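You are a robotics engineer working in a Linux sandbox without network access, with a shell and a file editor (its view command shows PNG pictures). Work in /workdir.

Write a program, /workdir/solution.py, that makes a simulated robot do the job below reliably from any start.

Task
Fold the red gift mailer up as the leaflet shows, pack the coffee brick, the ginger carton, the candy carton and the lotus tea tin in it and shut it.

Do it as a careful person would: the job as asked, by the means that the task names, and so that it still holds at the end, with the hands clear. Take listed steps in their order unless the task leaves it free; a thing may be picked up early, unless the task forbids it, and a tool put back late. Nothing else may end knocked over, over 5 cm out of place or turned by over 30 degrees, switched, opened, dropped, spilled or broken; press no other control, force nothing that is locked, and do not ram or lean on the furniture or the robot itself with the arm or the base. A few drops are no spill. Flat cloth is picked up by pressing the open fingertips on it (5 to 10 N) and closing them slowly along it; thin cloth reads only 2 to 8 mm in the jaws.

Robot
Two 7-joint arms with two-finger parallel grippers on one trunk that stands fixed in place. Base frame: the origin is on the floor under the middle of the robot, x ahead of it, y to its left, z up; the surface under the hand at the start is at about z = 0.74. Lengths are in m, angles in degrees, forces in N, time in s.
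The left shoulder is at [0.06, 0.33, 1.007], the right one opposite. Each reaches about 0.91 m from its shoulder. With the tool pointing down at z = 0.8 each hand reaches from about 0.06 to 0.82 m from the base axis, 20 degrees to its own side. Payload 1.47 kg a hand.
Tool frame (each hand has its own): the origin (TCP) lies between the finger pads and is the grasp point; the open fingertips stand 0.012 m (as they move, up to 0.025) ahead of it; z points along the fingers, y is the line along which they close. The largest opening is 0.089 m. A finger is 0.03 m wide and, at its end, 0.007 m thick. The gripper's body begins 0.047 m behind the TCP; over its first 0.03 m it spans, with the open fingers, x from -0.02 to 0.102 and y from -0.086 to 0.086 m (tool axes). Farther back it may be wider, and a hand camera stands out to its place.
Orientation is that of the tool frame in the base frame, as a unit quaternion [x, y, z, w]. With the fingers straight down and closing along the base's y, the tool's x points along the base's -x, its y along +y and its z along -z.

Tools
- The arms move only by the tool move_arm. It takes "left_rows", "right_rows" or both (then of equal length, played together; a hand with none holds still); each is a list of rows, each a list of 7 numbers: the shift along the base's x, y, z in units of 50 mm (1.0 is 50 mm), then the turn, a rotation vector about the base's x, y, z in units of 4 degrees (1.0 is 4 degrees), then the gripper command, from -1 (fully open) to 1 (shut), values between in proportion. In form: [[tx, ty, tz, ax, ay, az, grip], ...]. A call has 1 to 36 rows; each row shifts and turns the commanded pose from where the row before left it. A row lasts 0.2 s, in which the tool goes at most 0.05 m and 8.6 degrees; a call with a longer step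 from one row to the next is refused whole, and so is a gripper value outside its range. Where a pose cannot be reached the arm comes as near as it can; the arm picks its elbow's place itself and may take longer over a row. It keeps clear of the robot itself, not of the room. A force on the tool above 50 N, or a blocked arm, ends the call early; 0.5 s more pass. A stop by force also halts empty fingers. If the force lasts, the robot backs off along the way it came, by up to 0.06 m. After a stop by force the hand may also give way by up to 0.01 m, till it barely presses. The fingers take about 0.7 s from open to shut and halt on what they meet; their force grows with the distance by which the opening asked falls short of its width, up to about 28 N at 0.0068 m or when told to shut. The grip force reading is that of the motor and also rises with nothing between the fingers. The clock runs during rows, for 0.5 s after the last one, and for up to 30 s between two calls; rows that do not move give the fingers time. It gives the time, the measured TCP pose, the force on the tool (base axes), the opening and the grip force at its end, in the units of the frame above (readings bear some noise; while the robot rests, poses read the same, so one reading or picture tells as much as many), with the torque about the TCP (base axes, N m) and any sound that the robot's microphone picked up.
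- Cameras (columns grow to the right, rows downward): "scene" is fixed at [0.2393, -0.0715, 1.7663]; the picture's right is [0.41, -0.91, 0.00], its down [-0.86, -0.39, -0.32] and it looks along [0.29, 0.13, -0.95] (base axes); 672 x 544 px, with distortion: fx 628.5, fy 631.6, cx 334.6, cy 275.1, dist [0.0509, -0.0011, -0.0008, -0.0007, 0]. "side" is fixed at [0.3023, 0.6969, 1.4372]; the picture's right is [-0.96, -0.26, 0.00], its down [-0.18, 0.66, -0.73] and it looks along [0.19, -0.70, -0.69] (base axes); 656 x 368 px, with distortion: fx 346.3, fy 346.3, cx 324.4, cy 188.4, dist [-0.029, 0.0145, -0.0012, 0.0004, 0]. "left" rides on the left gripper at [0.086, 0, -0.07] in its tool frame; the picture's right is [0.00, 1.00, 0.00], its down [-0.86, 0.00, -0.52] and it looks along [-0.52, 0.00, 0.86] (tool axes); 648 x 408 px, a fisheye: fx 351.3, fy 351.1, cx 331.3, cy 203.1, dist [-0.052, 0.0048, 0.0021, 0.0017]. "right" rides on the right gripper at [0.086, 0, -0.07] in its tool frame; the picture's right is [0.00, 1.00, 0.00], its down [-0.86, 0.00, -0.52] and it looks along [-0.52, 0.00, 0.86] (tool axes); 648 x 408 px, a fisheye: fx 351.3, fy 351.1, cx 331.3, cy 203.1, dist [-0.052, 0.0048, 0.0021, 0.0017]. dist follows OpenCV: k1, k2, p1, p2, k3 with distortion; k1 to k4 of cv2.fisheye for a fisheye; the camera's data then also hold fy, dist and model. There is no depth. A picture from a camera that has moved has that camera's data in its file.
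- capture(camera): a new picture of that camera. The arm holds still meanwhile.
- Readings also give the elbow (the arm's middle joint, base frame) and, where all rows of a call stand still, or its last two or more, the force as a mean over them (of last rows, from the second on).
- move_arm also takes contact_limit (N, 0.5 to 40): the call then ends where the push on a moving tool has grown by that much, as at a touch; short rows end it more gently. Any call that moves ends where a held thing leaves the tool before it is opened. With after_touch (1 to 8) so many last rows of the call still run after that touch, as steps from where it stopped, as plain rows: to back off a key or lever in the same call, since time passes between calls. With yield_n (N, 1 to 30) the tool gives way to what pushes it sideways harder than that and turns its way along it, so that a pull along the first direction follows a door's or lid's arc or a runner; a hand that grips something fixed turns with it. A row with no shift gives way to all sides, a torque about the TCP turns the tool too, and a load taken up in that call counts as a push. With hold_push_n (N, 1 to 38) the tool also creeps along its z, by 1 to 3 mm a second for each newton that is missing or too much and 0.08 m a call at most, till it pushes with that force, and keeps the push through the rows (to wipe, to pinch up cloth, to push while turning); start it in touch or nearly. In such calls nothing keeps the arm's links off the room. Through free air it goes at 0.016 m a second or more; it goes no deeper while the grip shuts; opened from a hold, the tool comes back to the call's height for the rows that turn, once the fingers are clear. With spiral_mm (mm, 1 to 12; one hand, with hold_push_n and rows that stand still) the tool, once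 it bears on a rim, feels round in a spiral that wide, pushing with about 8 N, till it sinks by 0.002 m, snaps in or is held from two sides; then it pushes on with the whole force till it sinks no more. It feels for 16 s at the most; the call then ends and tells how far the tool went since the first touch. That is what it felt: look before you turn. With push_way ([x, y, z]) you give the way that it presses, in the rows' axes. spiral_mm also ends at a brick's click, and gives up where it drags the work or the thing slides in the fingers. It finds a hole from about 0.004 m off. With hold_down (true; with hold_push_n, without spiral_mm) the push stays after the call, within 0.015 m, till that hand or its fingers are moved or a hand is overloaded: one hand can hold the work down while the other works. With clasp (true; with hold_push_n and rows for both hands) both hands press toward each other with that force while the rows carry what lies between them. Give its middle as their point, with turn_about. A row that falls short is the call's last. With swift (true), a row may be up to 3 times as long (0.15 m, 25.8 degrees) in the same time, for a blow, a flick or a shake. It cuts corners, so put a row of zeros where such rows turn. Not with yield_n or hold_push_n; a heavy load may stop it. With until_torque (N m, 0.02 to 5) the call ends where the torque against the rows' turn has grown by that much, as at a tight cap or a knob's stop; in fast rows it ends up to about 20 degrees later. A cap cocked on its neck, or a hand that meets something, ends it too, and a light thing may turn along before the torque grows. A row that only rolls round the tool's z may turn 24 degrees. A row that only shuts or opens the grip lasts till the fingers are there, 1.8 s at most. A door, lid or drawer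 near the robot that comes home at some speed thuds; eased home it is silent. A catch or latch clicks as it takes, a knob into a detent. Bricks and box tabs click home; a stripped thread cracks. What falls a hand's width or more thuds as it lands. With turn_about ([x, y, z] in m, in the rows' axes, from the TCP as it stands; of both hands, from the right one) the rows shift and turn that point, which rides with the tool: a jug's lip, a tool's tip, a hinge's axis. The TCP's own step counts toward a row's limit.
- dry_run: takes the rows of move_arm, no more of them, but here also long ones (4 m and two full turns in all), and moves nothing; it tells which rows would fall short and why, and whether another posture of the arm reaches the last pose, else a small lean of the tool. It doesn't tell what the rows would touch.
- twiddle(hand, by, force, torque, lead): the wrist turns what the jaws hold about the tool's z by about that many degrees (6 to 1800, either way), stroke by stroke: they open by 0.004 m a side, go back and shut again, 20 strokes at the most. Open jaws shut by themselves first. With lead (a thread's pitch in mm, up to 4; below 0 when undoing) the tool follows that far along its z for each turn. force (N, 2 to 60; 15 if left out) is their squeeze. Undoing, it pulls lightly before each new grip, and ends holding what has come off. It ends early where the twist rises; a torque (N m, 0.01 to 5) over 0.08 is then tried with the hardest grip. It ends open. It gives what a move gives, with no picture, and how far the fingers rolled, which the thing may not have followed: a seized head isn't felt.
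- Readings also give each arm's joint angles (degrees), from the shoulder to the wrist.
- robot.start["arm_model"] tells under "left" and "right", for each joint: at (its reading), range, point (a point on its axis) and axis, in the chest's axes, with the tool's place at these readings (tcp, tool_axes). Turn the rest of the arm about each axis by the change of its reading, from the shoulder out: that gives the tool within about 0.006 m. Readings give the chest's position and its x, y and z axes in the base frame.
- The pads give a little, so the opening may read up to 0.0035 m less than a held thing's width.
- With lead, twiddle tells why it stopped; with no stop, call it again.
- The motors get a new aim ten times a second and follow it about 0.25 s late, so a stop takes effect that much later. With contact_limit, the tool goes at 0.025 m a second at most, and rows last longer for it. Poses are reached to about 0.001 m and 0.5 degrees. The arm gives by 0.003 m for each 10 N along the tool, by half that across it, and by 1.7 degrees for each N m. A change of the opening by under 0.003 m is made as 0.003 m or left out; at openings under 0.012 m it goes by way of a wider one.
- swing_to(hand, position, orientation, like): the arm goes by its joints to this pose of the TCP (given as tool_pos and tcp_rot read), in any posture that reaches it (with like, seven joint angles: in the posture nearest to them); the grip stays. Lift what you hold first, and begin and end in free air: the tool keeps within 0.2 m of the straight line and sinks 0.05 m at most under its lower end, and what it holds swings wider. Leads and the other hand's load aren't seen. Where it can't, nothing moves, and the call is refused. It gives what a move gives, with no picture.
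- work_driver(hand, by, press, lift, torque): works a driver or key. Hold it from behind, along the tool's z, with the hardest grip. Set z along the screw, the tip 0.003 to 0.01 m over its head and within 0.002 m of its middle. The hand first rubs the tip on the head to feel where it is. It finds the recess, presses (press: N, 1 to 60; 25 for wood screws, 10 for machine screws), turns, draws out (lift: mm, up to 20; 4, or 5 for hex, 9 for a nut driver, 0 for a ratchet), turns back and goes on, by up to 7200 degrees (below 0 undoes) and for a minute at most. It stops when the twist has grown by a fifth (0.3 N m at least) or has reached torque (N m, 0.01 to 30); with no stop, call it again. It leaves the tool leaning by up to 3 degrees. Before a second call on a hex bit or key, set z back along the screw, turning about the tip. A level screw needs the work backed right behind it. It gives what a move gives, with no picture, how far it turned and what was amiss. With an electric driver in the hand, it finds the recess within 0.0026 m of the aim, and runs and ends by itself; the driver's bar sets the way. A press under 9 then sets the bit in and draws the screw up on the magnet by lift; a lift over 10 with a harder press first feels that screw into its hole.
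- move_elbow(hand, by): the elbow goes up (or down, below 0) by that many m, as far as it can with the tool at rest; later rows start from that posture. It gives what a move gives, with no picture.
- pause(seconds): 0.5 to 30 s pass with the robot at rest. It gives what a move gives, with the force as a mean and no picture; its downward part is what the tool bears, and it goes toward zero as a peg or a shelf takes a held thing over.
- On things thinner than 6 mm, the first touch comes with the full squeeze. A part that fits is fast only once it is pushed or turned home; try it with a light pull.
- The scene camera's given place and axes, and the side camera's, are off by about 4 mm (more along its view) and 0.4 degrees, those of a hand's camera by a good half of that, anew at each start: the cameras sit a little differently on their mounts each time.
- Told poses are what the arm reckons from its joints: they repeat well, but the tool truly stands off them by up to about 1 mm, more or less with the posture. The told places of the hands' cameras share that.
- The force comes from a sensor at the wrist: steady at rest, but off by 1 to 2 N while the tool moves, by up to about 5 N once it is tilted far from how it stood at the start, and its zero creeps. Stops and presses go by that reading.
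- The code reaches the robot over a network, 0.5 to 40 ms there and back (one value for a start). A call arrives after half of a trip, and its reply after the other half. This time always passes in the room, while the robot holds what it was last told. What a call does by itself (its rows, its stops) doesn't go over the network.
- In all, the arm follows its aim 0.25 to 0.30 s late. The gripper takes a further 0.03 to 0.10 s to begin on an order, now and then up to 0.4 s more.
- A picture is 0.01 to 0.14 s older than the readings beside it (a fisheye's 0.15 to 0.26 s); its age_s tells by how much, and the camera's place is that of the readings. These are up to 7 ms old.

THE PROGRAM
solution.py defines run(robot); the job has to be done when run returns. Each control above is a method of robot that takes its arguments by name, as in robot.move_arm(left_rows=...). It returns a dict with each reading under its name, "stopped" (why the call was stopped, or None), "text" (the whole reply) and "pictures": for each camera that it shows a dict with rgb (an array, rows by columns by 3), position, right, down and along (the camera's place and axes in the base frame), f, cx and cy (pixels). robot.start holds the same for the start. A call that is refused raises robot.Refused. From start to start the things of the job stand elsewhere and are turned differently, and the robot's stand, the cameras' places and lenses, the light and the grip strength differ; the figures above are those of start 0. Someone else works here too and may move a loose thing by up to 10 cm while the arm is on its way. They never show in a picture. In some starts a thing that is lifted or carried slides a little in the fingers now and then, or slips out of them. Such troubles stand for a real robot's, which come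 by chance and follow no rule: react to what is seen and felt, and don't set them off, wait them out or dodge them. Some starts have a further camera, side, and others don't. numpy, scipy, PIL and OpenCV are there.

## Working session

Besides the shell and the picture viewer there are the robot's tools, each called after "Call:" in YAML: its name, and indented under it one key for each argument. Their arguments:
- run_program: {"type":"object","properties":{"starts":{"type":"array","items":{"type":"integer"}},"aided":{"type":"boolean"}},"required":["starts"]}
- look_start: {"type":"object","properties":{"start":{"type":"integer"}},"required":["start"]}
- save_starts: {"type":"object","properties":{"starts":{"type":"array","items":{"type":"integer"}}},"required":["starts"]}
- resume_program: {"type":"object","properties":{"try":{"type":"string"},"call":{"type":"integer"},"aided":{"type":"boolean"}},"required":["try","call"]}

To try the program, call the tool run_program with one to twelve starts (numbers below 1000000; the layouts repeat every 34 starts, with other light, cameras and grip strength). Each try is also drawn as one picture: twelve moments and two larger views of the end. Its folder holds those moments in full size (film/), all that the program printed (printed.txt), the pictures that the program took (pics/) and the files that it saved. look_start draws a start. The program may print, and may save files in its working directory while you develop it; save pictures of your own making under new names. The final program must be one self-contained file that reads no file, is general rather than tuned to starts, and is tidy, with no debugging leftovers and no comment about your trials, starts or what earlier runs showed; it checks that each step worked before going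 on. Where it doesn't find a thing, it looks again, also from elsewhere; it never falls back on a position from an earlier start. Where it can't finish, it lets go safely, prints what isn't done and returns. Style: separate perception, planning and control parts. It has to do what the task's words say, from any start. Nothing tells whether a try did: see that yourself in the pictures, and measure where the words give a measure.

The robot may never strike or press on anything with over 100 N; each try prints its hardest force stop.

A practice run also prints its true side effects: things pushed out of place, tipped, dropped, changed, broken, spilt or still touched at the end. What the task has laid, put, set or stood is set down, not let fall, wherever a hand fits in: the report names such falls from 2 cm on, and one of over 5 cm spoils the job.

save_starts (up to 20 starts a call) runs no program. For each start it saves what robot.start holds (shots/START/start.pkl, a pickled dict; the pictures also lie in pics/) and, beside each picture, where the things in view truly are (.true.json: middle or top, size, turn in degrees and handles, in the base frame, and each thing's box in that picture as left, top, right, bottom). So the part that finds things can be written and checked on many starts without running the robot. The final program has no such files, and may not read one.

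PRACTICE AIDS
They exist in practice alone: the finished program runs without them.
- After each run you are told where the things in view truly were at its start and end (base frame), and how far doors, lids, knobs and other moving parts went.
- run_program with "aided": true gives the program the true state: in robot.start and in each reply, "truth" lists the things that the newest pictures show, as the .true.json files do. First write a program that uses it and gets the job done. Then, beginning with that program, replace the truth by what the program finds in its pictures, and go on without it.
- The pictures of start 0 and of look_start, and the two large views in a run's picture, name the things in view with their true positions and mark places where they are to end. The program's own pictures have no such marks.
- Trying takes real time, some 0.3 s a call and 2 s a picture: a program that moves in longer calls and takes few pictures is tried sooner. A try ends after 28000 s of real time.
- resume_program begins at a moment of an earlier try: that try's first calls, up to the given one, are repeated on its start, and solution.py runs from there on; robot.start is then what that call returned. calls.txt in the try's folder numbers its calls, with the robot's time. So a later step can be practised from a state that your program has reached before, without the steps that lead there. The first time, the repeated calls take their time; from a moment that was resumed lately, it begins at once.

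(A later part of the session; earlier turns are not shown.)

```bash
cd /workdir && cat src/d_goods.py src/e_blank.py
```

```text
# ======================================================================================
# Planning: moving the goods
# ======================================================================================

SHOULDER = {side: np.array([60.0, -side * 330.0, 1007.0]) for side in SIDES}
GRIP_HEIGHT, ABOVE_FLAT = 12.0, 31.5
HOVER, OVER_TABLE, OVER_GOODS, OVER_WALL = 75.0, 12.0, 42.0, 75.0
LEAFLET_LEAN = 0.35


def side_of(place):
    return LEFT if place[1, 3] > 0 else RIGHT


def stretch(pose, side):
    """The distance from the shoulder to the wrist."""
    return np.linalg.norm(apply(pose, (0, 0, -247)) - SHOULDER[side])


def hand_points(pose, gap):
    """Points on the outside of a hand: fingers, linkage, camera and body."""
    tip = finger_reach(gap)
    blocks = ((-15, 15, gap / 2, gap / 2 + 13, tip - 38, tip), (-14, 14, 0, gap / 2 + 45, -72, tip - 50),
              (70, 103, 0, 16, -97, -63), (-55, 45, 0, 45, -220, -80))
    return apply(pose, [(x, side * y, z) for x0, x1, y0, y1, z0, z1 in blocks
                        for x in np.linspace(x0, x1, 3) for y in (y0, y1) for z in (z0, z1) for side in SIDES])


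def distance_to(points, place, size):
    """How far the nearest of the points is from a block that stands at a place."""
    local = np.abs(apply(inverse(place), points) - (0, 0, size[2] / 2)) - np.divide(size, 2)
    return np.linalg.norm(np.maximum(local, 0), axis=-1).min()


def leaflet_clearance(table, points):
    return np.min(table.from_leaflet(points) + LEAFLET_LEAN * (points[:, 2] - TABLE))


class Grip:
    """A way to hold one of the goods: the closing direction and the hand's lean in the thing's own frame."""

    def __init__(self, name, direction, lean, height=GRIP_HEIGHT):
        self.name, self.direction, self.lean = name, direction, lean
        self.width = GOODS[name][1 if direction % 180 else 0]
        self.opening = min(FULL_GAP, self.width + 24)
        self.pose = turn(Z, direction) @ tool((0, 0, height + max(0, lean - 20) / 8), leaning(0, lean), -Y, self.width)

    def is_held(self, arms, side):
        return arms.holds(side, self.width - 1)

    def margin(self, eyes, place, side):
        """The room that the hand has to spare at a place, below 0 if it can't go there."""
        pose = place @ self.pose
        if not -10 <= bearing(pose, side) < 230:
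            return -np.inf
        points = hand_points(pose, self.opening)
        rooms = [distance_to(points, eyes.goods[name], GOODS[name]) - 4 for name in eyes.goods if name != self.name]
        rooms += [eyes.mailer.clearance(points) - 2, leaflet_clearance(eyes.table, points) - 15]
        return min(*rooms, 700 - stretch(pose, side), 15)


def any_grips(name):
    directions = range(0, 360, 30 if name == "lotus tea tin" else 90)
    return [Grip(name, direction, lean) for direction in directions for lean in (0, -12, 12, -25, 25, 40)]


def packing_grips(name):
    if name == "candy carton":
        return [Grip(name, direction, 0) for direction in (90, 270)]
    return [Grip(name, direction, -12) for direction in range(0, 360, 30 if name == "lotus tea tin" else 180)]


def best_grip(eyes, grips, side):
    """The grip with most room, narrow and upright if possible; None if none fits."""
    place = eyes.goods[grips[0].name]
    margins = {grip: grip.margin(eyes, place, side) for grip in grips}
    return max((grip for grip in grips if margins[grip] >= 0), default=None,
               key=lambda grip: margins[grip] - 0.2 * (grip.width + abs(grip.lean))
               - 0.02 * abs(bearing(place @ grip.pose, side) - 60))


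def halfway(start, goal, side):
    """The pose midway between two others, with the wrist turning the way that its joint allows."""
    twist = turn(Z, -side * (bearing(goal, side) - bearing(start, side)) / 2)
    return blend(moved_to(twist @ start, start[:3, 3]), moved_to(inverse(twist) @ goal, goal[:3, 3]), 0.5)


def take(arms, eyes, grips, side):
    """Look at one of the goods from above and grip it; None if none of these grips fits."""
    name = grips[0].name
    for _ in range(8):
        grip = best_grip(eyes, grips, side)
        if grip is None:
            return None
        hover = raised(eyes.goods[name] @ grip.pose, HOVER)
        arms.go(side, (halfway(arms.aim[side], hover, side), grip.opening), hover, settle=1)
        views = eyes.look(side)
        if not (eyes.confirm_goods(name, views) or eyes.find_goods(name, views, eyes.goods[name])):
            arms.go(side, raised(hover, 170))
            recover(arms, eyes, name, side)
            continue
        place = min((eyes.goods[name] @ turn(Z, angle) for angle in (0, 180)), key=lambda place: apart(place @ grip.pose, hover))
        eyes.goods[name], pose = place, place @ grip.pose
        if apart(raised(pose, HOVER), hover) > 25 or grip.margin(eyes, place, side) < -3:
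            continue
        arms.go(side, (raised(pose, 24), grip.opening), pace=25, settle=1)
        if not arms.feel({side: pose}, 4):
            arms.grip({side: grip.width - 6})
            note("gripped " + name, [NAME[side]])
            if grip.is_held(arms, side):
                return grip
            arms.grip({side: grip.opening})
        arms.go(side, raised(pose, HOVER))
    raise Trouble(f"the {name} could not be gripped")


def seek_goods(arms, eyes, name, side):
    """Look for one of the goods from above where it last was, then from all over the table."""
    last = eyes.goods.get(name)
    stands = [] if last is None else [(side, min(last[0, 3], 620), last[1, 3], last)]
    for hand, x, y, near in stands + [(hand, x, -hand * 380, None) for hand in (side, -side) for x in (400, 600)]:
        views = []
        for ahead, direction in ((-40, -X), (0, hand * Y - X), (0, hand * Y)):
            stand = tool((x + ahead, y, TABLE + 260), -Z, direction, FULL_GAP)
            arms.go(hand, (halfway(arms.aim[hand], stand, hand), FULL_GAP), stand, settle=1)
            views += eyes.look(hand)
            if eyes.find_goods(name, views, near):
                return
    raise Trouble(f"the {name} was not found")


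def carrying_height(eyes, name, *poses):
    """How high one of the goods has to be carried along a way to clear what lies on it."""
    corners = [(*pose[:2, 3], TABLE) for pose in poses]
    way = np.concatenate([np.linspace(start, end, 30) for start, end in zip(corners, corners[1:])])
    crosses = any(distance_to(way, place, GOODS[other]) < 62 for other, place in eyes.goods.items() if other != name)
    return OVER_WALL if eyes.mailer.contains(way[0]) and eyes.mailer.angles else OVER_GOODS if crosses else OVER_TABLE


def carry(arms, eyes, grip, side, *path):
    """Take one of the goods along a path; tells whether it stayed in the fingers."""
    try:
        arms.go(side, *path, pace=30, settle=1, carrying=True)
        if grip.is_held(arms, side):
            return True
    except Slipped:
        pass
    eyes.goods[grip.name] = on_table(*arms.aim[side][:2, 3], 0)
    arms.grip({side: grip.width + 6})
    arms.go(side, raised(arms.aim[side], 90))
    return False


def set_down(arms, grip, side, pose, opening):
    """Lower a held thing until it stands and let go of it; where it catches on the way, try a little to each side."""
    def lower(goal):
        arms.feel({side: raised(goal, -28)}, 3)
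        log("set down at", apply(inverse(pose), arms.pose(side)[:3, 3]), arms.force(side))
        return arms.pose(side)[2, 3] - goal[2, 3] if grip.is_held(arms, side) else 0.0

    height = lower(pose)
    for aside in (-4 * Y, 4 * X, -4 * X, 4 * Y, 0 * X):
        if height < 11:
            break
        arms.go(side, raised(arms.aim[side], 8), raised(shift(*aside) @ pose, height + 8), pace=8, settle=1)
        height = lower(shift(*aside) @ pose)
    require(height < 30, f"there is no room to set the {grip.name} down")
    arms.grip({side: opening})
    arms.go(side, raised(arms.aim[side], 28), pace=15)
    arms.go(side, raised(pose, HOVER + 15))


def free_spots(eyes, name, side, taken):
    """Places for one of the goods that are clear of the taken ground and the other things, the handiest first."""
    good = (ndimage.distance_transform_edt(~taken) * CELL > 58) & (eyes.table.inland > 50) & (eyes.table.room > 80)
    good &= (np.linalg.norm((GRID - SHOULDER[side])[..., :2], axis=2) < 660) & (GRID[..., 0] > 300) & (side * GRID[..., 1] < 0)
    for other, place in eyes.goods.items():
        good &= (np.linalg.norm(GRID - place[:3, 3], axis=2) > 115) | (other == name)
    spots = GRID[good]
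    effort = np.linalg.norm(spots - eyes.goods[name][:3, 3], axis=1) + 0.5 * np.linalg.norm(spots - (480, -side * 300, TABLE), axis=1)
    return spots[np.argsort(effort)]


def put_aside(arms, eyes, grip, side, taken):
    """Carry a gripped thing to free ground and set it down as it will lie in the mailer; tells whether it got there."""
    name, start = grip.name, eyes.goods[grip.name]
    yaws = [90 - grip.direction] if name == "lotus tea tin" else [-90, 90]
    places = (on_table(*spot[:2], yaw) for spot in free_spots(eyes, name, side, taken) for yaw in yaws + [yaws[0] + 180])
    goal = next((place for place in places if grip.margin(eyes, place, side) > 8
                 and any(later.margin(eyes, place, side) > 8 for later in packing_grips(name))), start)
    height = carrying_height(eyes, name, start, goal)
    here, there = raised(start @ grip.pose, height), raised(goal @ grip.pose, height)
    if not carry(arms, eyes, grip, side, here, halfway(here, there, side), there, raised(goal @ grip.pose, 8)):
        return False
    set_down(arms, grip, side, goal @ grip.pose, grip.opening)
    eyes.goods[name] = goal
    return True


def park(arms, eyes, name, taken):
    """Move one of the goods off the taken ground; tells whether a grip fitted."""
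    side = side_of(eyes.goods[name])
    grip = take(arms, eyes, any_grips(name), side)
    if grip and not put_aside(arms, eyes, grip, side, taken):
        recover(arms, eyes, name, side)
    return grip is not None


def spot_heap(arms, eyes, name, side):
    """Look straight down on a thing that may lie any way up; None if it isn't near its last place."""
    heap = eyes.goods[name]
    for aside in (50, -46):
        if heap is not None:
            stand = tool((min(heap[0, 3], 660), heap[1, 3] + side * aside, TABLE + 260), -Z, side * Y, FULL_GAP)
            arms.go(side, (halfway(arms.aim[side], stand, side), FULL_GAP), stand, settle=1)
            heap = search_heap(*eyes.look(side), name, heap, eyes.table)
    return heap


def take_heap(arms, eyes, name, side):
    """Shut the fingers just above the height of flat goods; the grip, if a thing sticks up there."""
    grip = best_grip(eyes, [Grip(name, direction, 0, ABOVE_FLAT) for direction in (90, 270)], side)
    if grip:
        pose = eyes.goods[name] @ grip.pose
        above = raised(pose, 50)
        arms.go(side, (halfway(arms.aim[side], above, side), grip.opening), above, settle=1)
        if not arms.feel({side: pose}, 4):
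            arms.grip({side: 0})
            note("probed " + name, [NAME[side]])
            if arms.gap(side) > 12:
                grip.width = arms.gap(side) + 1
                return grip
        arms.go(side, above)
    return None


def tip_over(arms, place, grip, side):
    """Lay a thing that stands on its edge flat, with a rising push of one pad."""
    _, height, thickness = GOODS[grip.name]

    def pad(x, z):
        return place @ turn(Z, grip.direction) @ tool((x, 0, z), -Z, -Y, 80, (0, -40)), 80

    back = thickness / 2
    arms.go(side, pad(back + 8, height + 20), pad(back + 8, height - 18), settle=1)
    arms.go(side, pad(back, height - 16), pad(back - 8, height - 9), pad(-back - 6, height - 4), pace=4, settle=3)
    arms.go(side, pad(-back, height + 60))


def recover(arms, eyes, name, side):
    """Find one of the goods that slipped or was moved, and lay it flat if it stands on its edge or on another."""
    for _ in range(5):
        heap = spot_heap(arms, eyes, name, side)
        if heap is None:
            seek_goods(arms, eyes, name, side)
            side = side_of(eyes.goods[name])
            continue
        eyes.goods[name] = heap
        grip = take_heap(arms, eyes, name, side)
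        if grip is None:
            return seek_goods(arms, eyes, name, side)
        on_edge = grip.width < GOODS[name][2] + 8
        if put_aside(arms, eyes, grip, side, ground_needed(eyes.mailer.box, eyes.mailer.box)) and on_edge:
            tip_over(arms, eyes.goods[name], grip, side)


# ======================================================================================
# Planning: making room and laying the blank straight
# ======================================================================================

FACING = on_table(0, 0, -90)
PIVOT = np.array([0.0, 45.0, 0.0])
TURNING_RADIUS = 253.0
TRAY = on_table(500, 0, -90)
PACKING = on_table(535, 0, -90)


def overview(side):
    return FACING @ tool((side * 260, 420, 370), leaning(0, 10), -Y, FULL_GAP)


def survey(arms, eyes):
    """Look over the whole table with both hands from three heights."""
    arms.move({side: [(overview(side), FULL_GAP)] for side in SIDES})
    arms.stand({side: overview(side) for side in SIDES})
    views = eyes.look(*SIDES, scene=True)
    for stand in (lambda side: tool((side * 240, 520, 300), leaning(side * 28), -side * X, FULL_GAP),
                  lambda side: tool((side * 170, 480, 240), -Z, (side * 0.35, -0.94, 0), FULL_GAP)):
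        arms.move({side: [FACING @ stand(side)] for side in SIDES}, settle=1)
        views += eyes.look(*SIDES)
    eyes.read_table(views)
    for name in GOODS:
        if name not in eyes.goods:
            seek_goods(arms, eyes, name, RIGHT)


def working_place(table):
    """Where the blank lies straight before the robot, on the table and free to turn past the leaflet."""
    edge = GRID[np.argmax(table.from_edge(GRID[:, 0] * (1, 0, 1)) > 0), 0, 0]
    x = max(edge + 135, 420)
    while table.from_leaflet(apply(on_table(x, 0, -90), PIVOT[None]))[0] < TURNING_RADIUS + 15:
        x -= CELL
    return on_table(x, 0, -90)


def next_stroke(box, goal):
    """Where one stroke takes the blank: first to the goal's turning point, then round it."""
    pivot = apply(goal, PIVOT)
    angle = wrap(yaw_of(goal) - yaw_of(box))
    angle *= 1 / np.ceil(abs(angle) / 62 + 1e-9) if np.linalg.norm(apply(box, PIVOT) - pivot) < 35 else 0
    return on_table(*pivot[:2], yaw_of(box) + angle) @ shift(*-PIVOT)


def between(box, goal, share):
    return blend(box @ shift(*PIVOT), goal @ shift(*PIVOT), share) @ shift(*-PIVOT)


def ground_needed(box, goal):
    """The cells that the blank sweeps on its way to the goal, and those where the hands work low."""
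    ground = np.zeros(GRID.shape[:2], np.uint8)

    def cover_with(corners):
        cv2.fillPoly(ground, [np.round(cells_of(corners)[:, ::-1]).astype(np.int32)], 1)

    while apart(box, goal) > 1:
        stroke = next_stroke(box, goal)
        for share in np.linspace(0, 1, 12):
            for face in MAILER_FACES[::2]:
                cover_with(apply(between(box, stroke, share), face.border))
        box = stroke
    for frame, half, near, far in ((goal, 245, -120, 290), (TRAY, 245, -120, 125), (TRAY, 360, -50, 15)):
        cover_with(apply(frame, [(-half, near, 0), (half, near, 0), (half, far, 0), (-half, far, 0)]))
    return ground > 0


def in_the_way(eyes, name, ground):
    cells = GRID[ground]
    return distance_to(cells, eyes.goods[name], GOODS[name]) < 12


def clear_ground(arms, eyes, ground):
    """Park the goods that lie on ground which is needed."""
    for _ in range(3):
        for name in GOODS:
            if name in eyes.goods and in_the_way(eyes, name, ground):
                side = side_of(eyes.goods[name])
                park(arms, eyes, name, ground)
                arms.go(side, raised(arms.aim[side], 60))
    if any(in_the_way(eyes, name, ground) for name in eyes.goods):
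        raise Trouble("the goods could not be moved out of the way")


def slide_blank(arms, eyes, goal):
    """Press two fingertips on the blank and draw it one stroke toward the goal."""
    def fingers(places, z):
        middle = yaw_of(between(box, stroke, 0.5))
        return {side: [(on_table(*apply(place, PIVOT)[:2], yaw_of(place) - middle - 90)
                        @ tool((side * 125, 0, z), leaning(side * 8), (-side * 0.5, -0.87, 0)), 0) for place in places]
                for side in SIDES}

    box = eyes.mailer.box
    stroke = next_stroke(box, goal)
    arms.grip(dict.fromkeys(SIDES, 0))
    arms.stand({side: path[0][0] for side, path in fingers([box], 170).items()})
    box = eyes.find_mailer(eyes.look(*SIDES, scene=True)).box
    if apart(box, goal) < 16:
        return True
    stroke = next_stroke(box, goal)
    arms.move(fingers([box], 12))
    arms.move(fingers([box], CARD - 1.5), pace=6, settle=1)
    note("pressing", ["scene"])
    arms.move(fingers([between(box, stroke, share) for share in steps(0, 1.1, 0.1)], CARD - 1.5), pace=14, spin_pace=5, settle=1)
    note("drawn", ["scene"])
    arms.move(fingers([between(box, stroke, 1.1)], 40))
    eyes.mailer = Mailer(stroke)
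    return False


def lay_blank(arms, eyes):
    for side in sorted(SIDES, key=lambda side: side * arms.pose(side)[1, 3], reverse=True):
        for posture in (ELBOW_UP, ELBOW_OUT):
            arms.swing(side, FACING @ tool((side * 300, 520, 350), -Z, -side * X), posture)
    survey(arms, eyes)
    goal = working_place(eyes.table)
    log("goal", goal[:2, 3])
    clear_ground(arms, eyes, ground_needed(eyes.mailer.box, goal))
    if not any(slide_blank(arms, eyes, goal) for _ in range(16)):
        raise Trouble("the blank could not be laid straight")
    survey(arms, eyes)
```

```bash
cd /workdir && cat src/f_fold.py
```

```text
# ======================================================================================
# Planning: folding the tray
# ======================================================================================

SET_TIME = 6.0
HANGING = on_table(430, 0, -90)
HELD = 88.0
WALLS = {"front": 6, "back": 6, "lid": 5}


def before(box, side):
    """A hand's place for looking at the mailer from the front."""
    return box @ tool((side * 220, -90, 230), leaning(side * 22), -Y)


def beside(box, side):
    """A hand's place for looking down on the mailer from its side."""
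    return box @ tool((side * 230, -10, 260), leaning(side * 40), -side * X)


def ear_pinch(side):
    return tool((side * (EAR_X + 13), -89, MID), -side * X, -Y, CARD)


def wall_pinch(side, wide):
    """A grip on the flat front wall from its free edge; a wide one leans away from the other hand."""
    if wide:
        return tool((side * 58, -91, MID), (-side * sin(24), cos(24), 0), -side * X, CARD)
    return tool((side * 28, -91, MID), Y, -side * X, CARD)


def wing_pinch(side):
    return tool((side * 112, 200, MID), (-side * cos(12), -sin(12), 0), Y, CARD)


def on_front(box, side, angle, wide=False):
    return box @ folded("front", {"front": angle}) @ wall_pinch(side, wide)


def lift_ear(arms, box, side):
    """Catch a front ear's edge with one pad and bend the ear up, while the other hand holds the blank down."""
    def pad(x, z, lean=4.0):
        return box @ tool((side * x, -86, z), leaning(side * lean), -Y, 60, (0, -side * 30)), 60

    def holder(z):
        return box @ tool((-side * 45, -86, z), leaning(-side * 20), -Y, 0, (0, side * 4.4)), 0

    other = -side
    arms.move({other: [holder(40)], side: [pad(162, 40)]})
    arms.move({other: [holder(5)], side: [pad(162, 2)]}, pace=12, settle=1)
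    arms.press(other, 16)
    free, x, z = arms.force(side), 162.0, 2.0
    while (arms.force(side) - free)[2] < 0.6 and z > -3:
        z -= 0.8
        arms.go(side, pad(x, z), settle=2)
    while side * (arms.force(side) - free) @ box[:3, 0] < 5.5:
        x -= 1.5
        if x < 140:
            raise Trouble("the pad missed the ear's edge")
        arms.go(side, pad(x, z), settle=2)
    edge = apply(inverse(box) @ arms.pose(side), (0, -side * 30, finger_reach(60))) * (side, 1, 1)
    load = edge[0] - x
    arms.go(side, *(pad(edge[0] - EAR_LENGTH * (1 - cos(a)) - load * cos(a),
                        z + (edge[2] - z) * min(1, a / 10) + (EAR_LENGTH - load) * sin(a), 4 + a / 4)
                    for a in steps(0, 42, 2)), settle=1)
    arms.go(side, pad(165, 36, 14), pace=12)


def pinch_ear(arms, box, side):
    def ramp(x, z):
        return box @ tool((side * x, -86, z), leaning(side * 35), -Y, 40, (0, -side * 20)), 40

    grip = box @ folded(("front ear", side), {("front ear", side): 55}) @ ear_pinch(side)
    arms.go(side, ramp(165, 12))
    arms.go(side, ramp(163, 5), ramp(118, 5), (grip, 14), pace=7)
    arms.pinch([side], "a front ear")


def raise_front(arms, box, near, side):
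    def on_ear(angle):
        return box @ folded(("front ear", side), {("front ear", side): 55, "front": angle}) @ ear_pinch(side)

    other = -side
    arms.lift_off(other)
    arms.go(other, (backed(on_front(box, other, 80), 110), 30))
    arms.go(side, *map(on_ear, steps(0, 64, 5)))
    note("wall up")
    arms.go(other, backed(on_front(box, other, 64), 50), on_front(box, other, 64), pace=20)
    arms.pinch([other], "the front wall")
    note("handover")
    arms.grip({side: 30})
    arms.go(side, on_ear(64) @ shift(x=55, z=-20))

    def flatten(x, y, z=18):
        return box @ tool((side * x, y, z), leaning(side * 10), -Y, 0, (15, 0)), 0

    arms.move({other: [on_front(box, other, a) for a in (72, 80, 88)], side: [flatten(160, 0, 90), flatten(145, -15, 50), flatten(145, -15)]})
    arms.go(side, flatten(147, -60), flatten(145, -82), pace=14)
    note("ear flat")
    arms.go(side, flatten(147, -50), flatten(200, -30, 110))
    arms.go(other, on_front(near, other, 88), pace=20)
    arms.go(other, *(on_front(near, other, a) for a in steps(88, 140, 6)))
    arms.wait(SET_TIME)
    note("front over")
    arms.go(other, *(on_front(near, other, a) for a in steps(140, 84, 8)))


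def raise_back(arms, eyes, start, goal, side):
    """Let the blank hang by its front wall, take a wing and fold the back wall while setting it down at the goal."""
    def on_wing(where, angle, lead):
        return where @ folded("lid", {"back": angle, "lid": lead}) @ wing_pinch(side)

    other, box, height, held = -side, HANGING, 210, 60
    ready = box @ tool((side * 230, 150, 290), leaning(side * 40), Y)
    arms.go(side, ready @ turn(Z, side * -170), ready @ turn(Z, side * -85), ready)
    lifting = ((start, 3, 70), (start, 20, held), (start, 90, held), (box, height, held))
    arms.move({other: [on_front(raised(where, lift), other, angle) for where, lift, angle in lifting],
               side: [(ready, 60)]}, settle=2)
    for _ in range(3):
        slope = eyes.find_slope(eyes.look(*SIDES, scene=True), box, height, held)
        grip = on_wing(tipped(box, height, slope), 0, -2)
        arms.go(side, raised(backed(grip, 110), 60), backed(grip, 60))
        arms.go(side, grip, pace=20)
        note("at wing")
        arms.grip({side: 0})
        if arms.holds(side):
            break
        arms.go(side, (backed(grip, 60), 60), raised(backed(grip, 110), 60), ready, settle=2)
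    require(arms.holds(side) and arms.holds(other), "the fingers missed a lid wing")
    paths = {side: [], other: []}
    for angle in steps(0, 100, 5):
        share = min(1.0, (1 - cos(angle)) / 0.5)
        where = blend(box, goal, share)
        lift = np.interp(angle, (0, 15, 65), (height, height - 30, 0))
        paths[other].append(on_front(raised(where, lift), other, np.interp(angle, (0, 40, 80, 100), (held, 98, 98, 76))))
        paths[side].append(on_wing(tipped(where, lift + 1, slope * max(0, 1 - angle / 35)), angle, min(angle / 2, 8)))
    arms.move(paths)
    note("back up")


def set_back(arms, box, side):
    """Bend the back wall well past upright so that it stays up; the lid is bent back out of the way."""
    def on_wing(angle, slope):
        return box @ folded("lid", {"back": angle, "lid": slope - angle}) @ wing_pinch(side)

    other = -side
    arms.go(side, on_wing(106, 115), on_wing(112, 122))
    arms.grip({other: 24})
    clear = backed(on_front(box, other, 76), 50)
    arms.go(other, clear, *(shift(*box[:3, :3] @ (other * x, -30, z)) @ clear for x, z in ((30, 0), (130, 20))))
    arms.go(side, *(on_wing(a, np.interp(a, (112, 122, 146), (122, 130, 108))) for a in steps(112, 146, 4)))
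    arms.wait(SET_TIME)
    note("back over",['scene','side'])
    arms.go(side, *(on_wing(a, np.interp(a, (110, 146), (84, 108))) for a in steps(146, 110, 8)))
    arms.grip({side: 60})
    arms.go(side, backed(on_wing(100, 78), 70))
    note("released",['scene','side'])


def take_front(arms, box, side):
    """Pinch the standing front wall from above."""
    grip = on_front(box, side, HELD - 4, True)
    arms.go(side, (backed(grip, 55), 45))
    arms.go(side, grip, pace=25)
    arms.pinch([side], "the front wall")
    arms.go(side, on_front(box, side, HELD, True))


def leave(arms, side, gap=30):
    arms.grip({side: gap})
    arms.go(side, backed(arms.aim[side], 65))


def fold_ears(arms, box, side):
    """Sweep a fingertip round the two ears of one side while the other hand holds the front wall."""
    def back(angle):
        z = np.interp(angle, (-25, 50, 140), (20, 34, 26))
        tip = apply(folded(("back ear", side), {"back": 80, ("back ear", side): angle}), (side * 146, 81, 0))
        return box @ tool((tip[0], tip[1], z), leaning(side * 48), -Y, 0, (np.interp(angle, (60, 110), (15, -15)), 0)), 0

    def front(angle, z=20):
        tip = apply(folded(("front ear", side), {"front": HELD, ("front ear", side): angle}), (side * 146, -80, 0))
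        return box @ tool((tip[0], tip[1], z), leaning(side * 12), -Y, 0, (np.interp(angle, (60, 110), (-15, 15)), side * 7)), 0

    def outside(waypoint, x, z):
        return shift(*box[:3, :3] @ (side * x, 0, z)) @ waypoint[0], 0

    arms.go(side, outside(back(-25), 70, 70), outside(back(-25), 10, 10), back(-25))
    arms.go(side, *map(back, steps(-25, 158, 10)))
    arms.wait(3)
    note("back ear",['side','scene'])
    arms.go(side, *map(back, steps(158, 60, 20)), outside(back(60), 60, 60), outside(front(-35), 30, 70), front(-35))
    arms.go(side, *map(front, steps(-35, 158, 10)))
    arms.wait(3)
    note("front ear")
    arms.go(side, *map(front, steps(158, 70, 20)), front(70, 90))
    note("ears",['side','scene'])


def take_back(arms, box, side, angle, goal):
    """Pinch a back ear and draw the back wall up by it."""
    grip = box @ tool((side * (EAR_X + 1), 33, 30), -Z, -Y, CARD)
    arms.go(side, (raised(grip, 60), 40), settle=1)
    arms.go(side, grip, pace=25)
    arms.pinch([side], "a back ear")
    crease = apply(box, (0, WALL_Y, MID))
    arms.go(side, *(turn(box[:3, 0], (goal - angle) * share, crease) @ grip for share in (0.5, 1)), pace=5, settle=1)


def take_ears(arms, box, side):
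    """Pinch both ears of one side together."""
    grip = box @ tool((side * EAR_X, 0, 21), -Z, -Y, CARD)
    arms.go(side, (raised(grip, 65), 40), settle=1)
    arms.go(side, grip, pace=25, settle=1)
    arms.grip({side: 12})
    arms.pinch([side], "the ears")


def square_walls(arms, eyes, side):
    """Push the pinched ears down, which draws the front and back walls upright."""
    angles = eyes.mailer.angles
    for _ in range(5):
        lacking = min(89 - (angles["front"] + angles["back"]) / 2, 91.5 - max(angles["front"], angles["back"]))
        if lacking < 1.3:
            break
        arms.go(side, raised(arms.aim[side], -0.9 * lacking - 1), pace=4, settle=1)
        note("pushed")
        expected = {wall: angles[wall] + 0.8 * lacking for wall in ("front", "back")}
        angles = eyes.find_mailer(eyes.look(*SIDES, scene=True), {"front": 4, "back": 4, "lid": 3}, expected).angles
    arms.relax(side)
    note("relaxed", ["side", "scene"])


def straddle(box, side, inner, outer, z):
    """The fingers astride a side wall, with their pads this far from the mailer's middle."""
    return box @ tool((side * (inner + outer) / 2, -5, z), -Z, -Y, outer - inner), outer - inner


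def roll_side(arms, box, side):
    """Tilt the mailer to get a finger under a side wall, raise the wall and roll it over the ears."""
    def finger(x, z, lean, gap=0.0, y=-12.0):
        """The finger nearer the mailer's middle, placed by the back of its tip."""
        return box @ tool((side * x, y, z), leaning(side * lean), -Y, gap, (0, side * (gap / 2 + 7))), gap

    def under(angle):
        return finger(SIDE_X + 102 * cos(angle), 102 * sin(angle), np.interp(angle, (20, 90), (50, 15)))

    def over(angle):
        lean, gap = np.interp(angle, (0, 70), (15, 0)), np.interp(angle, (10, 70), (0, 56))
        return finger(SIDE_X - 4 - 43 * sin(angle), 62 + 43 * cos(angle), lean, gap, -5)

    def tilted(angle):
        return box @ turn(Y, -side * angle, -side * SIDE_X * X) @ inverse(box) @ holding

    other = -side
    holding = arms.aim[other]
    arms.move({other: [tilted(3), tilted(9)], side: [finger(260, 90, 35), finger(255, 25, 50)]})
    arms.go(side, finger(245, 16, 50), finger(208, 16, 50), pace=20)
    note("under")
    arms.move({other: [tilted(a) for a in (6, 3, 1, 0)], side: [under(a) for a in (16, 24, 30, 36)]})
    arms.go(side, *map(under, steps(36, 90, 8)), *map(over, steps(0, 90, 10)))
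    wall("over", side)


def regather_side(arms, box, side):
    """Get the fingers round a side wall that has sprung part way open, and stand it up."""
    def swung(angle):
        pose, gap = straddle(box, side, 63, 119, 62)
        return box @ turn(Y, side * angle, side * SIDE_X * X) @ inverse(box) @ pose, gap

    arms.go(side, straddle(box, side, 80, 136, 110), (backed(swung(45)[0], 45), 56))
    arms.go(side, *map(swung, (45, 30, 15, 0)), pace=15)


def latch_side(arms, box, side):
    """Draw the inner wall down and stroke it until its two tabs click into the floor; tells whether they did."""
    def go(*places, **options):
        arms.go(side, *(straddle(box, side, *place) for place in places), **options)

    clicks = arms.clicks + 2
    go((63, 119, 52), (65, 109, 48), (68, 108, 36), (73, 108, 20), (76, 108, 6), pace=8)
    go((80, 106, 6), (84, 105.5, 6), (88, 105, 7), (92, 105, 8), settle=1)
    wall("nearly", side)
    arms.grip({side: 0})
    wall("pinched", side)
    arms.go(side, straddle(box, side, 100, 109, 9)[0], pace=4, settle=1)
    wall("drawn", side)
    go((98, 112, 9), settle=3)
    wall("eased", side)
    go((99, 113, 3), pace=2, settle=2)
    wall("stroked", side)
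    go((86, 114, 5), settle=1)
    wall("opened", side)
    go((86, 114, 78))
    seat_side(arms, box, side)
    wall("seated", side)
    return arms.clicks >= clicks


def seat_side(arms, box, side):
    """Press on a rolled wall's top until its tabs are home."""
    def tip(z):
        return box @ tool((side * 99, -5, z), -Z, -Y), 0

    arms.go(side, tip(78), tip(70), settle=2)
    free, z = arms.force(side), 62
    while (arms.force(side) - free)[2] < 22 and z > 44:
        z -= 3
        arms.go(side, tip(z), pace=4, settle=1)
    arms.go(side, tip(78))


def fold_side(arms, box, side):
    roll_side(arms, box, side)
    for attempt in range(4):
        with suppress(Trouble):
            if attempt:
                regather_side(arms, box, side)
            if latch_side(arms, box, side):
                return
    raise Stuck("the tabs of a side wall did not click home")


def on_side(box, side, z=32):
    return box @ tool((side * 100, -5, z), -Z, -Y, 9)


def take_side(arms, box, side):
    """Pinch a finished side wall from above."""
    arms.go(side, (on_side(box, side, 78), 30), settle=1)
    arms.go(side, on_side(box, side), pace=25)
    arms.pinch([side], "a side wall", 9)


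def look_over(arms, eyes, loose, expected=None):
    """Stand back with both hands and see how the mailer stands."""
    box = eyes.mailer.box
    arms.stand({LEFT: beside(box, LEFT), RIGHT: before(box, RIGHT)})
    views = eyes.look(*SIDES, scene=True)
    eyes.find_mailer(views, loose, expected)
    return views


def rolled(side):
    return {(panel, side): 90 for panel in ("outer", "strip", "inner", "front ear", "back ear")}


def stand_walls(arms, eyes):
    lay_blank(arms, eyes)
    keep("laid")
    box = eyes.mailer.box
    arms.stand({LEFT: FACING @ tool((-200, 420, 200), -Z, -Y)}, ELBOW_WIDE)
    arms.stand({RIGHT: FACING @ tool((200, 420, 200), -Z, -Y)})
    lift_ear(arms, box, RIGHT)
    note("ear lifted")
    pinch_ear(arms, box, RIGHT)
    note("ear pinched")
    near = min(box, TRAY, key=lambda place: place[0, 3])
    raise_front(arms, box, near, RIGHT)
    raise_back(arms, eyes, near, TRAY, RIGHT)
    set_back(arms, TRAY, RIGHT)
    arms.go(RIGHT, raised(arms.aim[RIGHT], 40))
    eyes.mailer = Mailer(TRAY @ shift(y=-12), {"front": 77, "back": 75, "lid": -10})
    look_over(arms, eyes, {"front": 8, "back": 8, "lid": 10, ("front ear", RIGHT): 10})
    require(min(eyes.mailer.angles["front"], eyes.mailer.angles["back"]) > 55, "a wall did not stay up")


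def turn_ears_in(arms, eyes):
    box = eyes.mailer.box
    take_front(arms, box, LEFT)
    fold_ears(arms, box, RIGHT)
    arms.stand({RIGHT: beside(box, RIGHT)})
    take_front(arms, box, RIGHT)
    leave(arms, LEFT)
    fold_ears(arms, box, LEFT)
    leave(arms, RIGHT)
    ears = [(ear, side) for ear in ("front ear", "back ear") for side in SIDES]
    views = look_over(arms, eyes, {**WALLS, **dict.fromkeys(ears, 4)}, {"front": 80, "back": 68, **dict.fromkeys(ears, 86)})
    note("ears done", ["side", "scene"])
    require(all(likeliest(views, eyes.mailer, ear, (86, 20, 0)) == 86 for ear in ears), "an ear did not stay in")


def fold_right_side(arms, eyes):
    mailer = eyes.mailer
    take_back(arms, mailer.box, RIGHT, mailer.angles["back"], mailer.angles["front"] + 1)
    note("back taken", ["side", "scene"])
    box = eyes.find_mailer(eyes.look(*SIDES, scene=True), WALLS, {"back": mailer.angles["front"]}).box
    take_ears(arms, box, LEFT)
    note("ears pinched", ["side", "scene"])
    leave(arms, RIGHT)
    arms.stand({RIGHT: beside(box, RIGHT)})
    square_walls(arms, eyes, LEFT)
    fold_side(arms, eyes.mailer.box, RIGHT)
    eyes.mailer.angles.update(rolled(RIGHT), front=89, back=89)


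def fold_left_side(arms, eyes):
    box = eyes.mailer.box
    take_side(arms, box, RIGHT)
    leave(arms, LEFT)
    fold_side(arms, box, LEFT)
    eyes.mailer = Mailer(PACKING, {**eyes.mailer.angles, **rolled(LEFT)})
    arms.go(RIGHT, on_side(PACKING, RIGHT), pace=15, settle=1)
    leave(arms, RIGHT)
    arms.stand({side: before(PACKING, side) for side in SIDES})
    views = eyes.look(*SIDES, scene=True)
    mailer = eyes.find_mailer(views, {"lid": 8})
    note("tray", ["side", "scene"])
    require(all(likeliest(views, mailer, ("outer", side), (90, 45, 10)) == 90 for side in SIDES), "a side wall sprang open")
```

```bash
cd /workdir && cat src/g_lid.py src/h_job.py; cat dev/real.py; cat dev/summ2.py
```

```text
# ======================================================================================
# Planning: shutting the lid
# ======================================================================================

BACK = 89.0
TIPPED = 44.0


def abreast(box, side):
    """A hand's place for looking across the mailer's top from low down."""
    return box @ tool((side * 220, -90, 80), leaning(side * 40), -Y)


def on_flap(box, flap, lid, angle=0.0):
    return box @ folded(flap, {flap: angle, "back": BACK, "lid": lid})


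def on_wing(box, side, lid, wing=0.0):
    pinch = tool((side * (WING_X + 22), LID_Y + 62, MID), (-side * sin(40), -cos(40), 0), -side * X, CARD)
    return on_flap(box, ("wing", side), lid, wing) @ pinch


def on_tuck(box, side, lid, tuck=0.0):
    pinch = tool((side * 64, TUCK_Y + 21, MID), (-side * sin(70), -cos(70), 0), -Y, CARD)
    return on_flap(box, "tuck", lid, tuck) @ pinch


def pinch_flaps(arms, grips):
    arms.move({side: [(backed(grip, 65), 40)] for side, grip in grips.items()})
    arms.move({side: [grip] for side, grip in grips.items()}, pace=25)
    arms.pinch(grips, "a flap of the lid")


def bend_tuck(arms, box, lid, side):
    """Give the tuck flap a lasting bend while the other hand holds the lid by its wing."""
    other = -side
    pinch_flaps(arms, {other: on_wing(box, other, lid)})
    outside = box @ tool((side * 330, 20, 280), -Z, Y)
    arms.stand({side: outside}, ELBOW_UP)
    arms.go(side, backed(on_tuck(box, side, lid), 150))
    pinch_flaps(arms, {side: on_tuck(box, side, lid)})
    note("tuck pinched")
    arms.go(side, *(on_tuck(box, side, lid, angle) for angle in steps(0, 112, 8)))
    arms.wait(4)
    note("tuck over")
    arms.go(side, *(on_tuck(box, side, lid, angle) for angle in steps(112, 64, 8)))
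    leave(arms, side)
    arms.go(side, backed(arms.aim[side], 80))
    arms.stand({side: outside})
    arms.stand({side: beside(box, side)}, ELBOW_LOW)
    note("tuck left")


def enter_wings(arms, box, lid, side):
    """Fold both wings in and tip the lid until they run inside the side walls."""
    pinch_flaps(arms, {side: on_wing(box, side, lid)})
    note("wings pinched")
    arms.move({hand: [on_wing(box, hand, lid, angle) for angle in steps(0, 92, 8)] for hand in SIDES})
    note("wings in")
    arms.move({hand: [on_wing(box, hand, angle, 92) for angle in steps(lid, TIPPED, 6)] for hand in SIDES})
    require(all(map(arms.holds, SIDES)), "a wing left the fingers")
    note("lid tipped", ['side', 'scene'])


def on_lid(box, lid, clear=0.0, out=76.0):
    """Both fingertips over the lid's face, this far out from its crease."""
    spot = apply(folded("lid", {"back": BACK, "lid": lid}), (0, LID_Y + out, -clear))
    return box @ tool(spot, leaning(0, np.interp(lid, (66, 88), (10, 0))), Y, 50, (-15, 0))


def enter_tuck(arms, box, side):
    """One hand leaves its wing to press the lid down; then the other steers the tuck flap in behind the front wall."""
    def guide(lid, tuck, along=38.0):
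        spot = apply(folded("tuck", {"back": BACK, "lid": lid, "tuck": tuck}), (0, TUCK_Y + along, 0))
        return box @ tool(spot + (0, -5, -4), leaning(0, -42), side * X)

    def moved(pose, *by):
        return shift(*box[:3, :3] @ by) @ pose

    def leave_wing(hand):
        arms.grip({hand: 24})
        clear = backed(arms.aim[hand], 56)
        arms.go(hand, clear, moved(clear, hand * 45, 0, 0), box @ tool((hand * 160, -30, 130), leaning(-hand * 10, -55), Y),
                box @ tool((hand * 195, -5, 170), leaning(-hand * 15, -20), Y))

    other = -side
    aside = box @ tool((other * 185, -20, 170), leaning(0, -20), side * X)
    leave_wing(side)
    above = on_lid(box, TIPPED, 30)
    arms.go(side, (moved(above, side * 130, 0, 40), 50), moved(above, 0, 0, 30), above)
    arms.go(side, on_lid(box, TIPPED, 6), on_lid(box, TIPPED + 3), pace=10)
    note("presser on", ['side', 'scene'])
    leave_wing(other)
    arms.go(other, (aside, 0))
    arms.move({side: [on_lid(box, angle) for angle in steps(TIPPED + 3, 57, 3)], other: [moved(guide(54, 40), other * 90, -20, 20)]})
    arms.go(other, moved(guide(54, 40), 0, -10, 0))
    note("lid half", ['side', 'scene'])
    arms.go(other, *(guide(54, angle) for angle in steps(40, 120, 8)), pace=20)
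    note("tuck pushed", ['side', 'scene'])
    arms.move({side: [on_lid(box, angle) for angle in (60, 64, 68, 72, 76)],
               other: [guide(*place) for place in ((57, 120), (60, 120), (63, 119), (66, 117, 35), (69, 113, 30))]})
    note("tuck in", ['side', 'scene'])
    arms.go(other, moved(arms.aim[other], 0, -25, 5), moved(arms.aim[other], other * 110, -25, 40), aside)
    note("guide off", ['side', 'scene'])


def tuck_flaps_in(arms, eyes):
    arms.stand({side: beside(eyes.mailer.box, side) for side in SIDES}, ELBOW_LOW)
    mailer = eyes.find_mailer(eyes.look(*SIDES, scene=True), {"lid": 6, "tuck": 6, ("wing", LEFT): 6, ("wing", RIGHT): 6})
    box, lid = mailer.box, mailer.angles["lid"]
    require(lid < 15, "the lid does not stand open")
    bend_tuck(arms, box, lid, RIGHT)
    enter_wings(arms, box, lid, RIGHT)
    enter_tuck(arms, box, RIGHT)
    mailer.angles.update({"lid": 75, "tuck": 90, ("wing", LEFT): 90, ("wing", RIGHT): 90})


def press_lid_shut(arms, eyes):
    box, side = eyes.mailer.box, RIGHT
    above = on_lid(box, 74)
    if apart(arms.aim[side], above) > 40:
        arms.go(side, (halfway(arms.aim[side], raised(above, 110), side), 50), raised(above, 110), above)
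    met = arms.feel({side: on_lid(box, 91)}, 14)
    log("feel", met, apply(inverse(box), arms.pose(side)[:3, 3]))
    note("pressed", ['side', 'scene'])
    arms.go(side, raised(arms.aim[side], 15), shift(-26) @ raised(arms.aim[side], 15))
    arms.feel({side: on_lid(box, 90, -7, 102)}, 10)
    log("feel", apply(inverse(box), arms.pose(side)[:3, 3]))
    arms.wait(4)
    note("pressed front", ['side', 'scene'])
    arms.go(side, on_lid(box, 90, 70, 102))
    arms.move({hand: [halfway(arms.aim[hand], before(box, hand), hand)] for hand in SIDES})
    arms.stand({hand: before(box, hand) for hand in SIDES})
    arms.move({hand: [abreast(box, hand)] for hand in SIDES}, settle=1)
    views = eyes.look(*SIDES, scene=True)
    arms.move({hand: [before(box, hand)] for hand in SIDES})
    mailer = eyes.find_mailer(views, {"lid": 6}, {"lid": 85})
    note("shut", ['side', 'scene'])
    require(likeliest(views, mailer, "lid", (90, 87, 84, 80, 70, 50)) > 85, "the lid is not down")
    require(likeliest(views, mailer, "tuck", (90, 60, 30)) == 90, "the tuck flap is not in")


# ======================================================================================
# The job
# ======================================================================================

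STEPS = {
    "fold the front and back walls up": stand_walls,
    "turn the four ears in": turn_ears_in,
    "fold the right side wall": fold_right_side,
    "fold the left side wall": fold_left_side,
    **{f"pack the {name}": partial(pack, name=name) for name in SLOTS},
    "tuck the lid's flaps in": tuck_flaps_in,
    "press the lid shut": press_lid_shut,
}


def carry_out(arms, eyes, step):
    """Do a step, starting it anew from a fresh look if it goes wrong; tells whether it got done."""
    for attempt in range(3):
        try:
            if attempt and eyes.mailer and eyes.mailer.angles:
                arms.move({side: [halfway(arms.aim[side], before(eyes.mailer.box, side), side)] for side in SIDES})
                look_over(arms, eyes, WALLS)
            step(arms, eyes)
            return True
        except (Trouble, arms.robot.Refused) as trouble:
            print("Trouble:", trouble)
            note("trouble", ["side", "scene"])
            arms.withdraw()
            if isinstance(trouble, Stuck):
                break
    return False


def run(robot):
    arms = Arms(robot)
    eyes = Eyes(robot, arms)
    for index, step in enumerate(STEPS.values()):
        if not carry_out(arms, eyes, step):
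            print("Not done:", "; ".join(list(STEPS)[index:]))
            return
    print("The mailer is folded, packed and shut.")


import builtins,pickle
LOGF=open('log.txt','w')
def log(*a,**k): builtins.print(*a,file=LOGF,flush=True)
print=log
def keep(tag):
    pickle.dump(dict(mounts=eyes.mounts,box=eyes.mailer.box,angles=eyes.mailer.angles,goods=eyes.goods,table=vars(eyes.table),asked=ARMS.asked,aim=ARMS.aim),open(tag+'.pkl','wb')); print('KEPT',tag,ARMS.reading['time'])
def restore(path):
    d=pickle.load(open('/workdir/runs/'+path+'.pkl','rb')); eyes.mounts=d['mounts']; eyes.mailer=Mailer(d['box'],d['angles']); eyes.goods=d['goods']; eyes.table=Table.__new__(Table); vars(eyes.table).update(d['table']); ARMS.asked=d['asked']; ARMS.aim=d['aim']
np.set_printoptions(precision=1,suppress=True,linewidth=200)
SH={'front wall':'F','back wall':'B','lid':'L','tuck flap':'T','right outer wall':'Ro','right wall top':'Rt','right inner wall':'Ri','left outer wall':'Lo','left wall top':'Lt','left inner wall':'Li','right front ear':'rf','left front ear':'lf','right back ear':'rb','left back ear':'lb','right lid wing':'rw','left lid wing':'lw'}
CAMS=['side']; INBOX=False
def truth(cams=None):
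    T={}
    for c in cams or CAMS:
        for t in ROBOT.capture(camera=c).get('truth',[]): T[t['name']]=t
    return T
def note(tag,cams=None):
    T=truth(['side','scene','left','right'] if INBOX else cams); LAST.update(T); m=T.get('red gift mailer'); r=ARMS.reading
    print(f'[{tag}] t',r['time'],(m['centre'],m['yaw'],m['tilt']) if m else None,' '.join(f"{v}={T['red gift mailer '+k]['now']:.0f}" for k,v in SH.items() if 'red gift mailer '+k in T and abs(T['red gift mailer '+k]['now'])>1.5))
    INBOX and inbox()
    print('    ',' | '.join(f"{NAME[s][0]} F{ARMS.force(s)} w{ARMS.gap(s):.1f} "+' '.join('%.0f'%a for a in r[NAME[s]+'_joint angles']) for s in SIDES))
    return T
def tb():
    for c in('scene','side','left','right'):
        t=truth([c]).get('red gift mailer')
        if t: return on_table(t['centre'][0]*1e3,t['centre'][1]*1e3,t['yaw'])
def tg(name):
    for c in('scene','side','left','right'):
        t=truth([c]).get(name)
        if t: return on_table(t['centre'][0]*1e3,t['centre'][1]*1e3,t['yaw'])
LAST={}
def inhand(grip,side):
    t=LAST.get(grip.name)
    if t:
        e=ARMS.pose(side)@inverse(grip.pose); c=apply(inverse(e),np.array(t['centre'])*1e3)-(0,0,GOODS[grip.name][2]/2)
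        print('   inhand',grip.name,c,'yaw %.0f'%wrap(t['yaw']-yaw_of(e),180),'tilt',t['tilt'])
def inbox():
    m=LAST.get('red gift mailer')
    if m:
        b=on_table(m['centre'][0]*1e3,m['centre'][1]*1e3,m['yaw'])
        print('   inbox',' | '.join('%s %s %.0f/%s'%(n[:3],apply(inverse(b),np.array(LAST[n]['centre'])*1e3),wrap(LAST[n]['yaw']-m['yaw'],180),LAST[n]['tilt']) for n in GOODS if n in LAST and np.hypot(*apply(inverse(b),np.array(LAST[n]['centre'])*1e3)[:2])<150))
KEY={'front':'front wall','back':'back wall','lid':'lid','tuck':'tuck flap'}
def tname(p): return 'red gift mailer '+(KEY[p] if p in KEY else NAME[p[1]]+' '+{'outer':'outer wall','inner':'inner wall','strip':'wall top','wing':'lid wing'}.get(p[0],p[0]))
def report(tag,what,fit,extra=()):
    if isinstance(what,Mailer):
        t=LAST.get('red gift mailer'); f=figures_of(what.box)
        e=np.array([f[0]-t['centre'][0]*1e3,f[1]-t['centre'][1]*1e3,wrap(f[2]-t['yaw'])]) if t else None
        ang=' '.join('%s=%.0f(%s)'%(SH[tname(p)[16:]],what.angles[p],'%.0f'%LAST[tname(p)]['now'] if tname(p) in LAST else '?') for p in dict(extra))
        print('   see',tag,f,'err',e,ang,'n',fit.support,'%.2f'%fit.share)
    else:
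        t=LAST.get(tag); f=np.array([*what[:2,3],yaw_of(what)])
        e=np.array([f[0]-t['centre'][0]*1e3,f[1]-t['centre'][1]*1e3,0 if 'tin' in tag else wrap(f[2]-t['yaw'],180)]) if t else None
        print('   see',tag,f,'err',e,'n',fit.support,'%.2f'%fit.share,'like %.2f'%extra)
KEYS=[]
class Spy:
    def __init__(s,r): s.r=r; s.start=r.start; s.Refused=r.Refused
    def __getattr__(s,k):
        f=getattr(s.r,k)
        def g(**kw):
            r=f(**kw); t=r.get('text','')
            LAST.update({t['name']:t for t in r.get('truth') or []}) if k=='capture' else LAST.clear()
            if k!='capture':
                odd=[l for l in t.split('\n') if l and not l.startswith(('time','left_','right_','chest','truth','truly')) and 'joints allow' not in l]
                if odd and 'heard' in t and not KEYS: KEYS.append(1); print('KEYS',[(k,v) for k,v in r.items() if 'heard' in k or 'sound' in k])
                if odd: print('   >>',r.get('time'),' / '.join(odd)[:330])
            return r
        return g
_ca=Arms._check_arrival
def _check(self,sides,settled=False):
    for s in sides:
        d=self.pose(s)[:3,3]-self.aim[s][:3,3]; f=np.linalg.norm(self.force(s))
        if np.linalg.norm(d)>2+0.6*f: print('   miss',NAME[s],self.reading['time'],d,'F %.1f'%f,[l for l in self.reading['text'].split('\n') if 'allow' in l or 'short' in l])
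    _ca(self,sides,settled)
Arms._check_arrival=_check
def run(robot):
    global ROBOT,ARMS,eyes
    ROBOT=Spy(robot); ARMS=Arms(ROBOT); eyes=Eyes(ROBOT,ARMS)
    try: main(ARMS)
    except Trouble as e: print('TROUBLE',e); builtins.print('TROUBLE',e); note('trouble')
    finally:
        if RECORD: dump()
REC=[]
_look=Eyes.look
def _rec(self,*sides,scene=False):
    V=_look(self,*sides,scene=scene)
    if RECORD:
        for v in V: REC.append(dict(cam=v.camera,pic=v.lens,hands={s:self.arms.pose(s) for s in SIDES},gaps={s:self.arms.gap(s) for s in SIDES},truth=dict(LAST),t=self.arms.reading['time']))
    return V
Eyes.look=_rec; RECORD=True
def dump(name='survey.pkl'):
    import pickle; pickle.dump(REC,open(name,'wb'))
def wall(tag,side):
    T=truth(['side','scene','left','right']); n='red gift mailer '+NAME[side]; m=T.get('red gift mailer')
    try: o,t,i=(T[n+k]['now'] for k in(' outer wall',' wall top',' inner wall'))
    except KeyError: print(tag,'?'); return
    x=SIDE_X+59.1*cos(o)+6.8*cos(o+t)+60*cos(o+t+i); z=MID+59.1*sin(o)+6.8*sin(o+t)+60*sin(o+t+i)
    print('<%s> %.1f %.1f %.1f tab x %.1f z %.1f'%(tag,o,t,i,x,z),' '.join('%s=%.1f'%(SH[k],T['red gift mailer '+k]['now']) for k in ('front wall','back wall',NAME[side]+' front ear',NAME[side]+' back ear') if 'red gift mailer '+k in T),m and (m['centre'],m['tilt']),'F',ARMS.force(side),'w %.1f'%ARMS.gap(side),'tip',apply(inverse(eyes.mailer.box)@ARMS.pose(side),(0,0,finger_reach(ARMS.gap(side)))),'clicks',ARMS.clicks)

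def job(first=0,last=99):
    for i,(name,step) in list(enumerate(STEPS.items()))[first:last]:
        if not carry_out(ARMS,eyes,step):
            log('NOT DONE',name); builtins.print('NOT DONE',name); return
        keep('s%d'%(i+1))
    builtins.print('done')
import sys,glob,re
for d in sorted(glob.glob(f'/workdir/runs/{sys.argv[1]}_start*'),key=lambda d:int(d.split('start')[1])):
    L=open(d+'/log.txt').read().split('\n'); print('==',d.split('/')[-1])
    pat=sys.argv[2] if len(sys.argv)>2 else r'Trouble|TROUBLE|NOT DONE|^\[end|^\[trouble'
    for l in L:
        if re.search(pat,l): print('  ',re.sub(r' +',' ',l)[:210])
```

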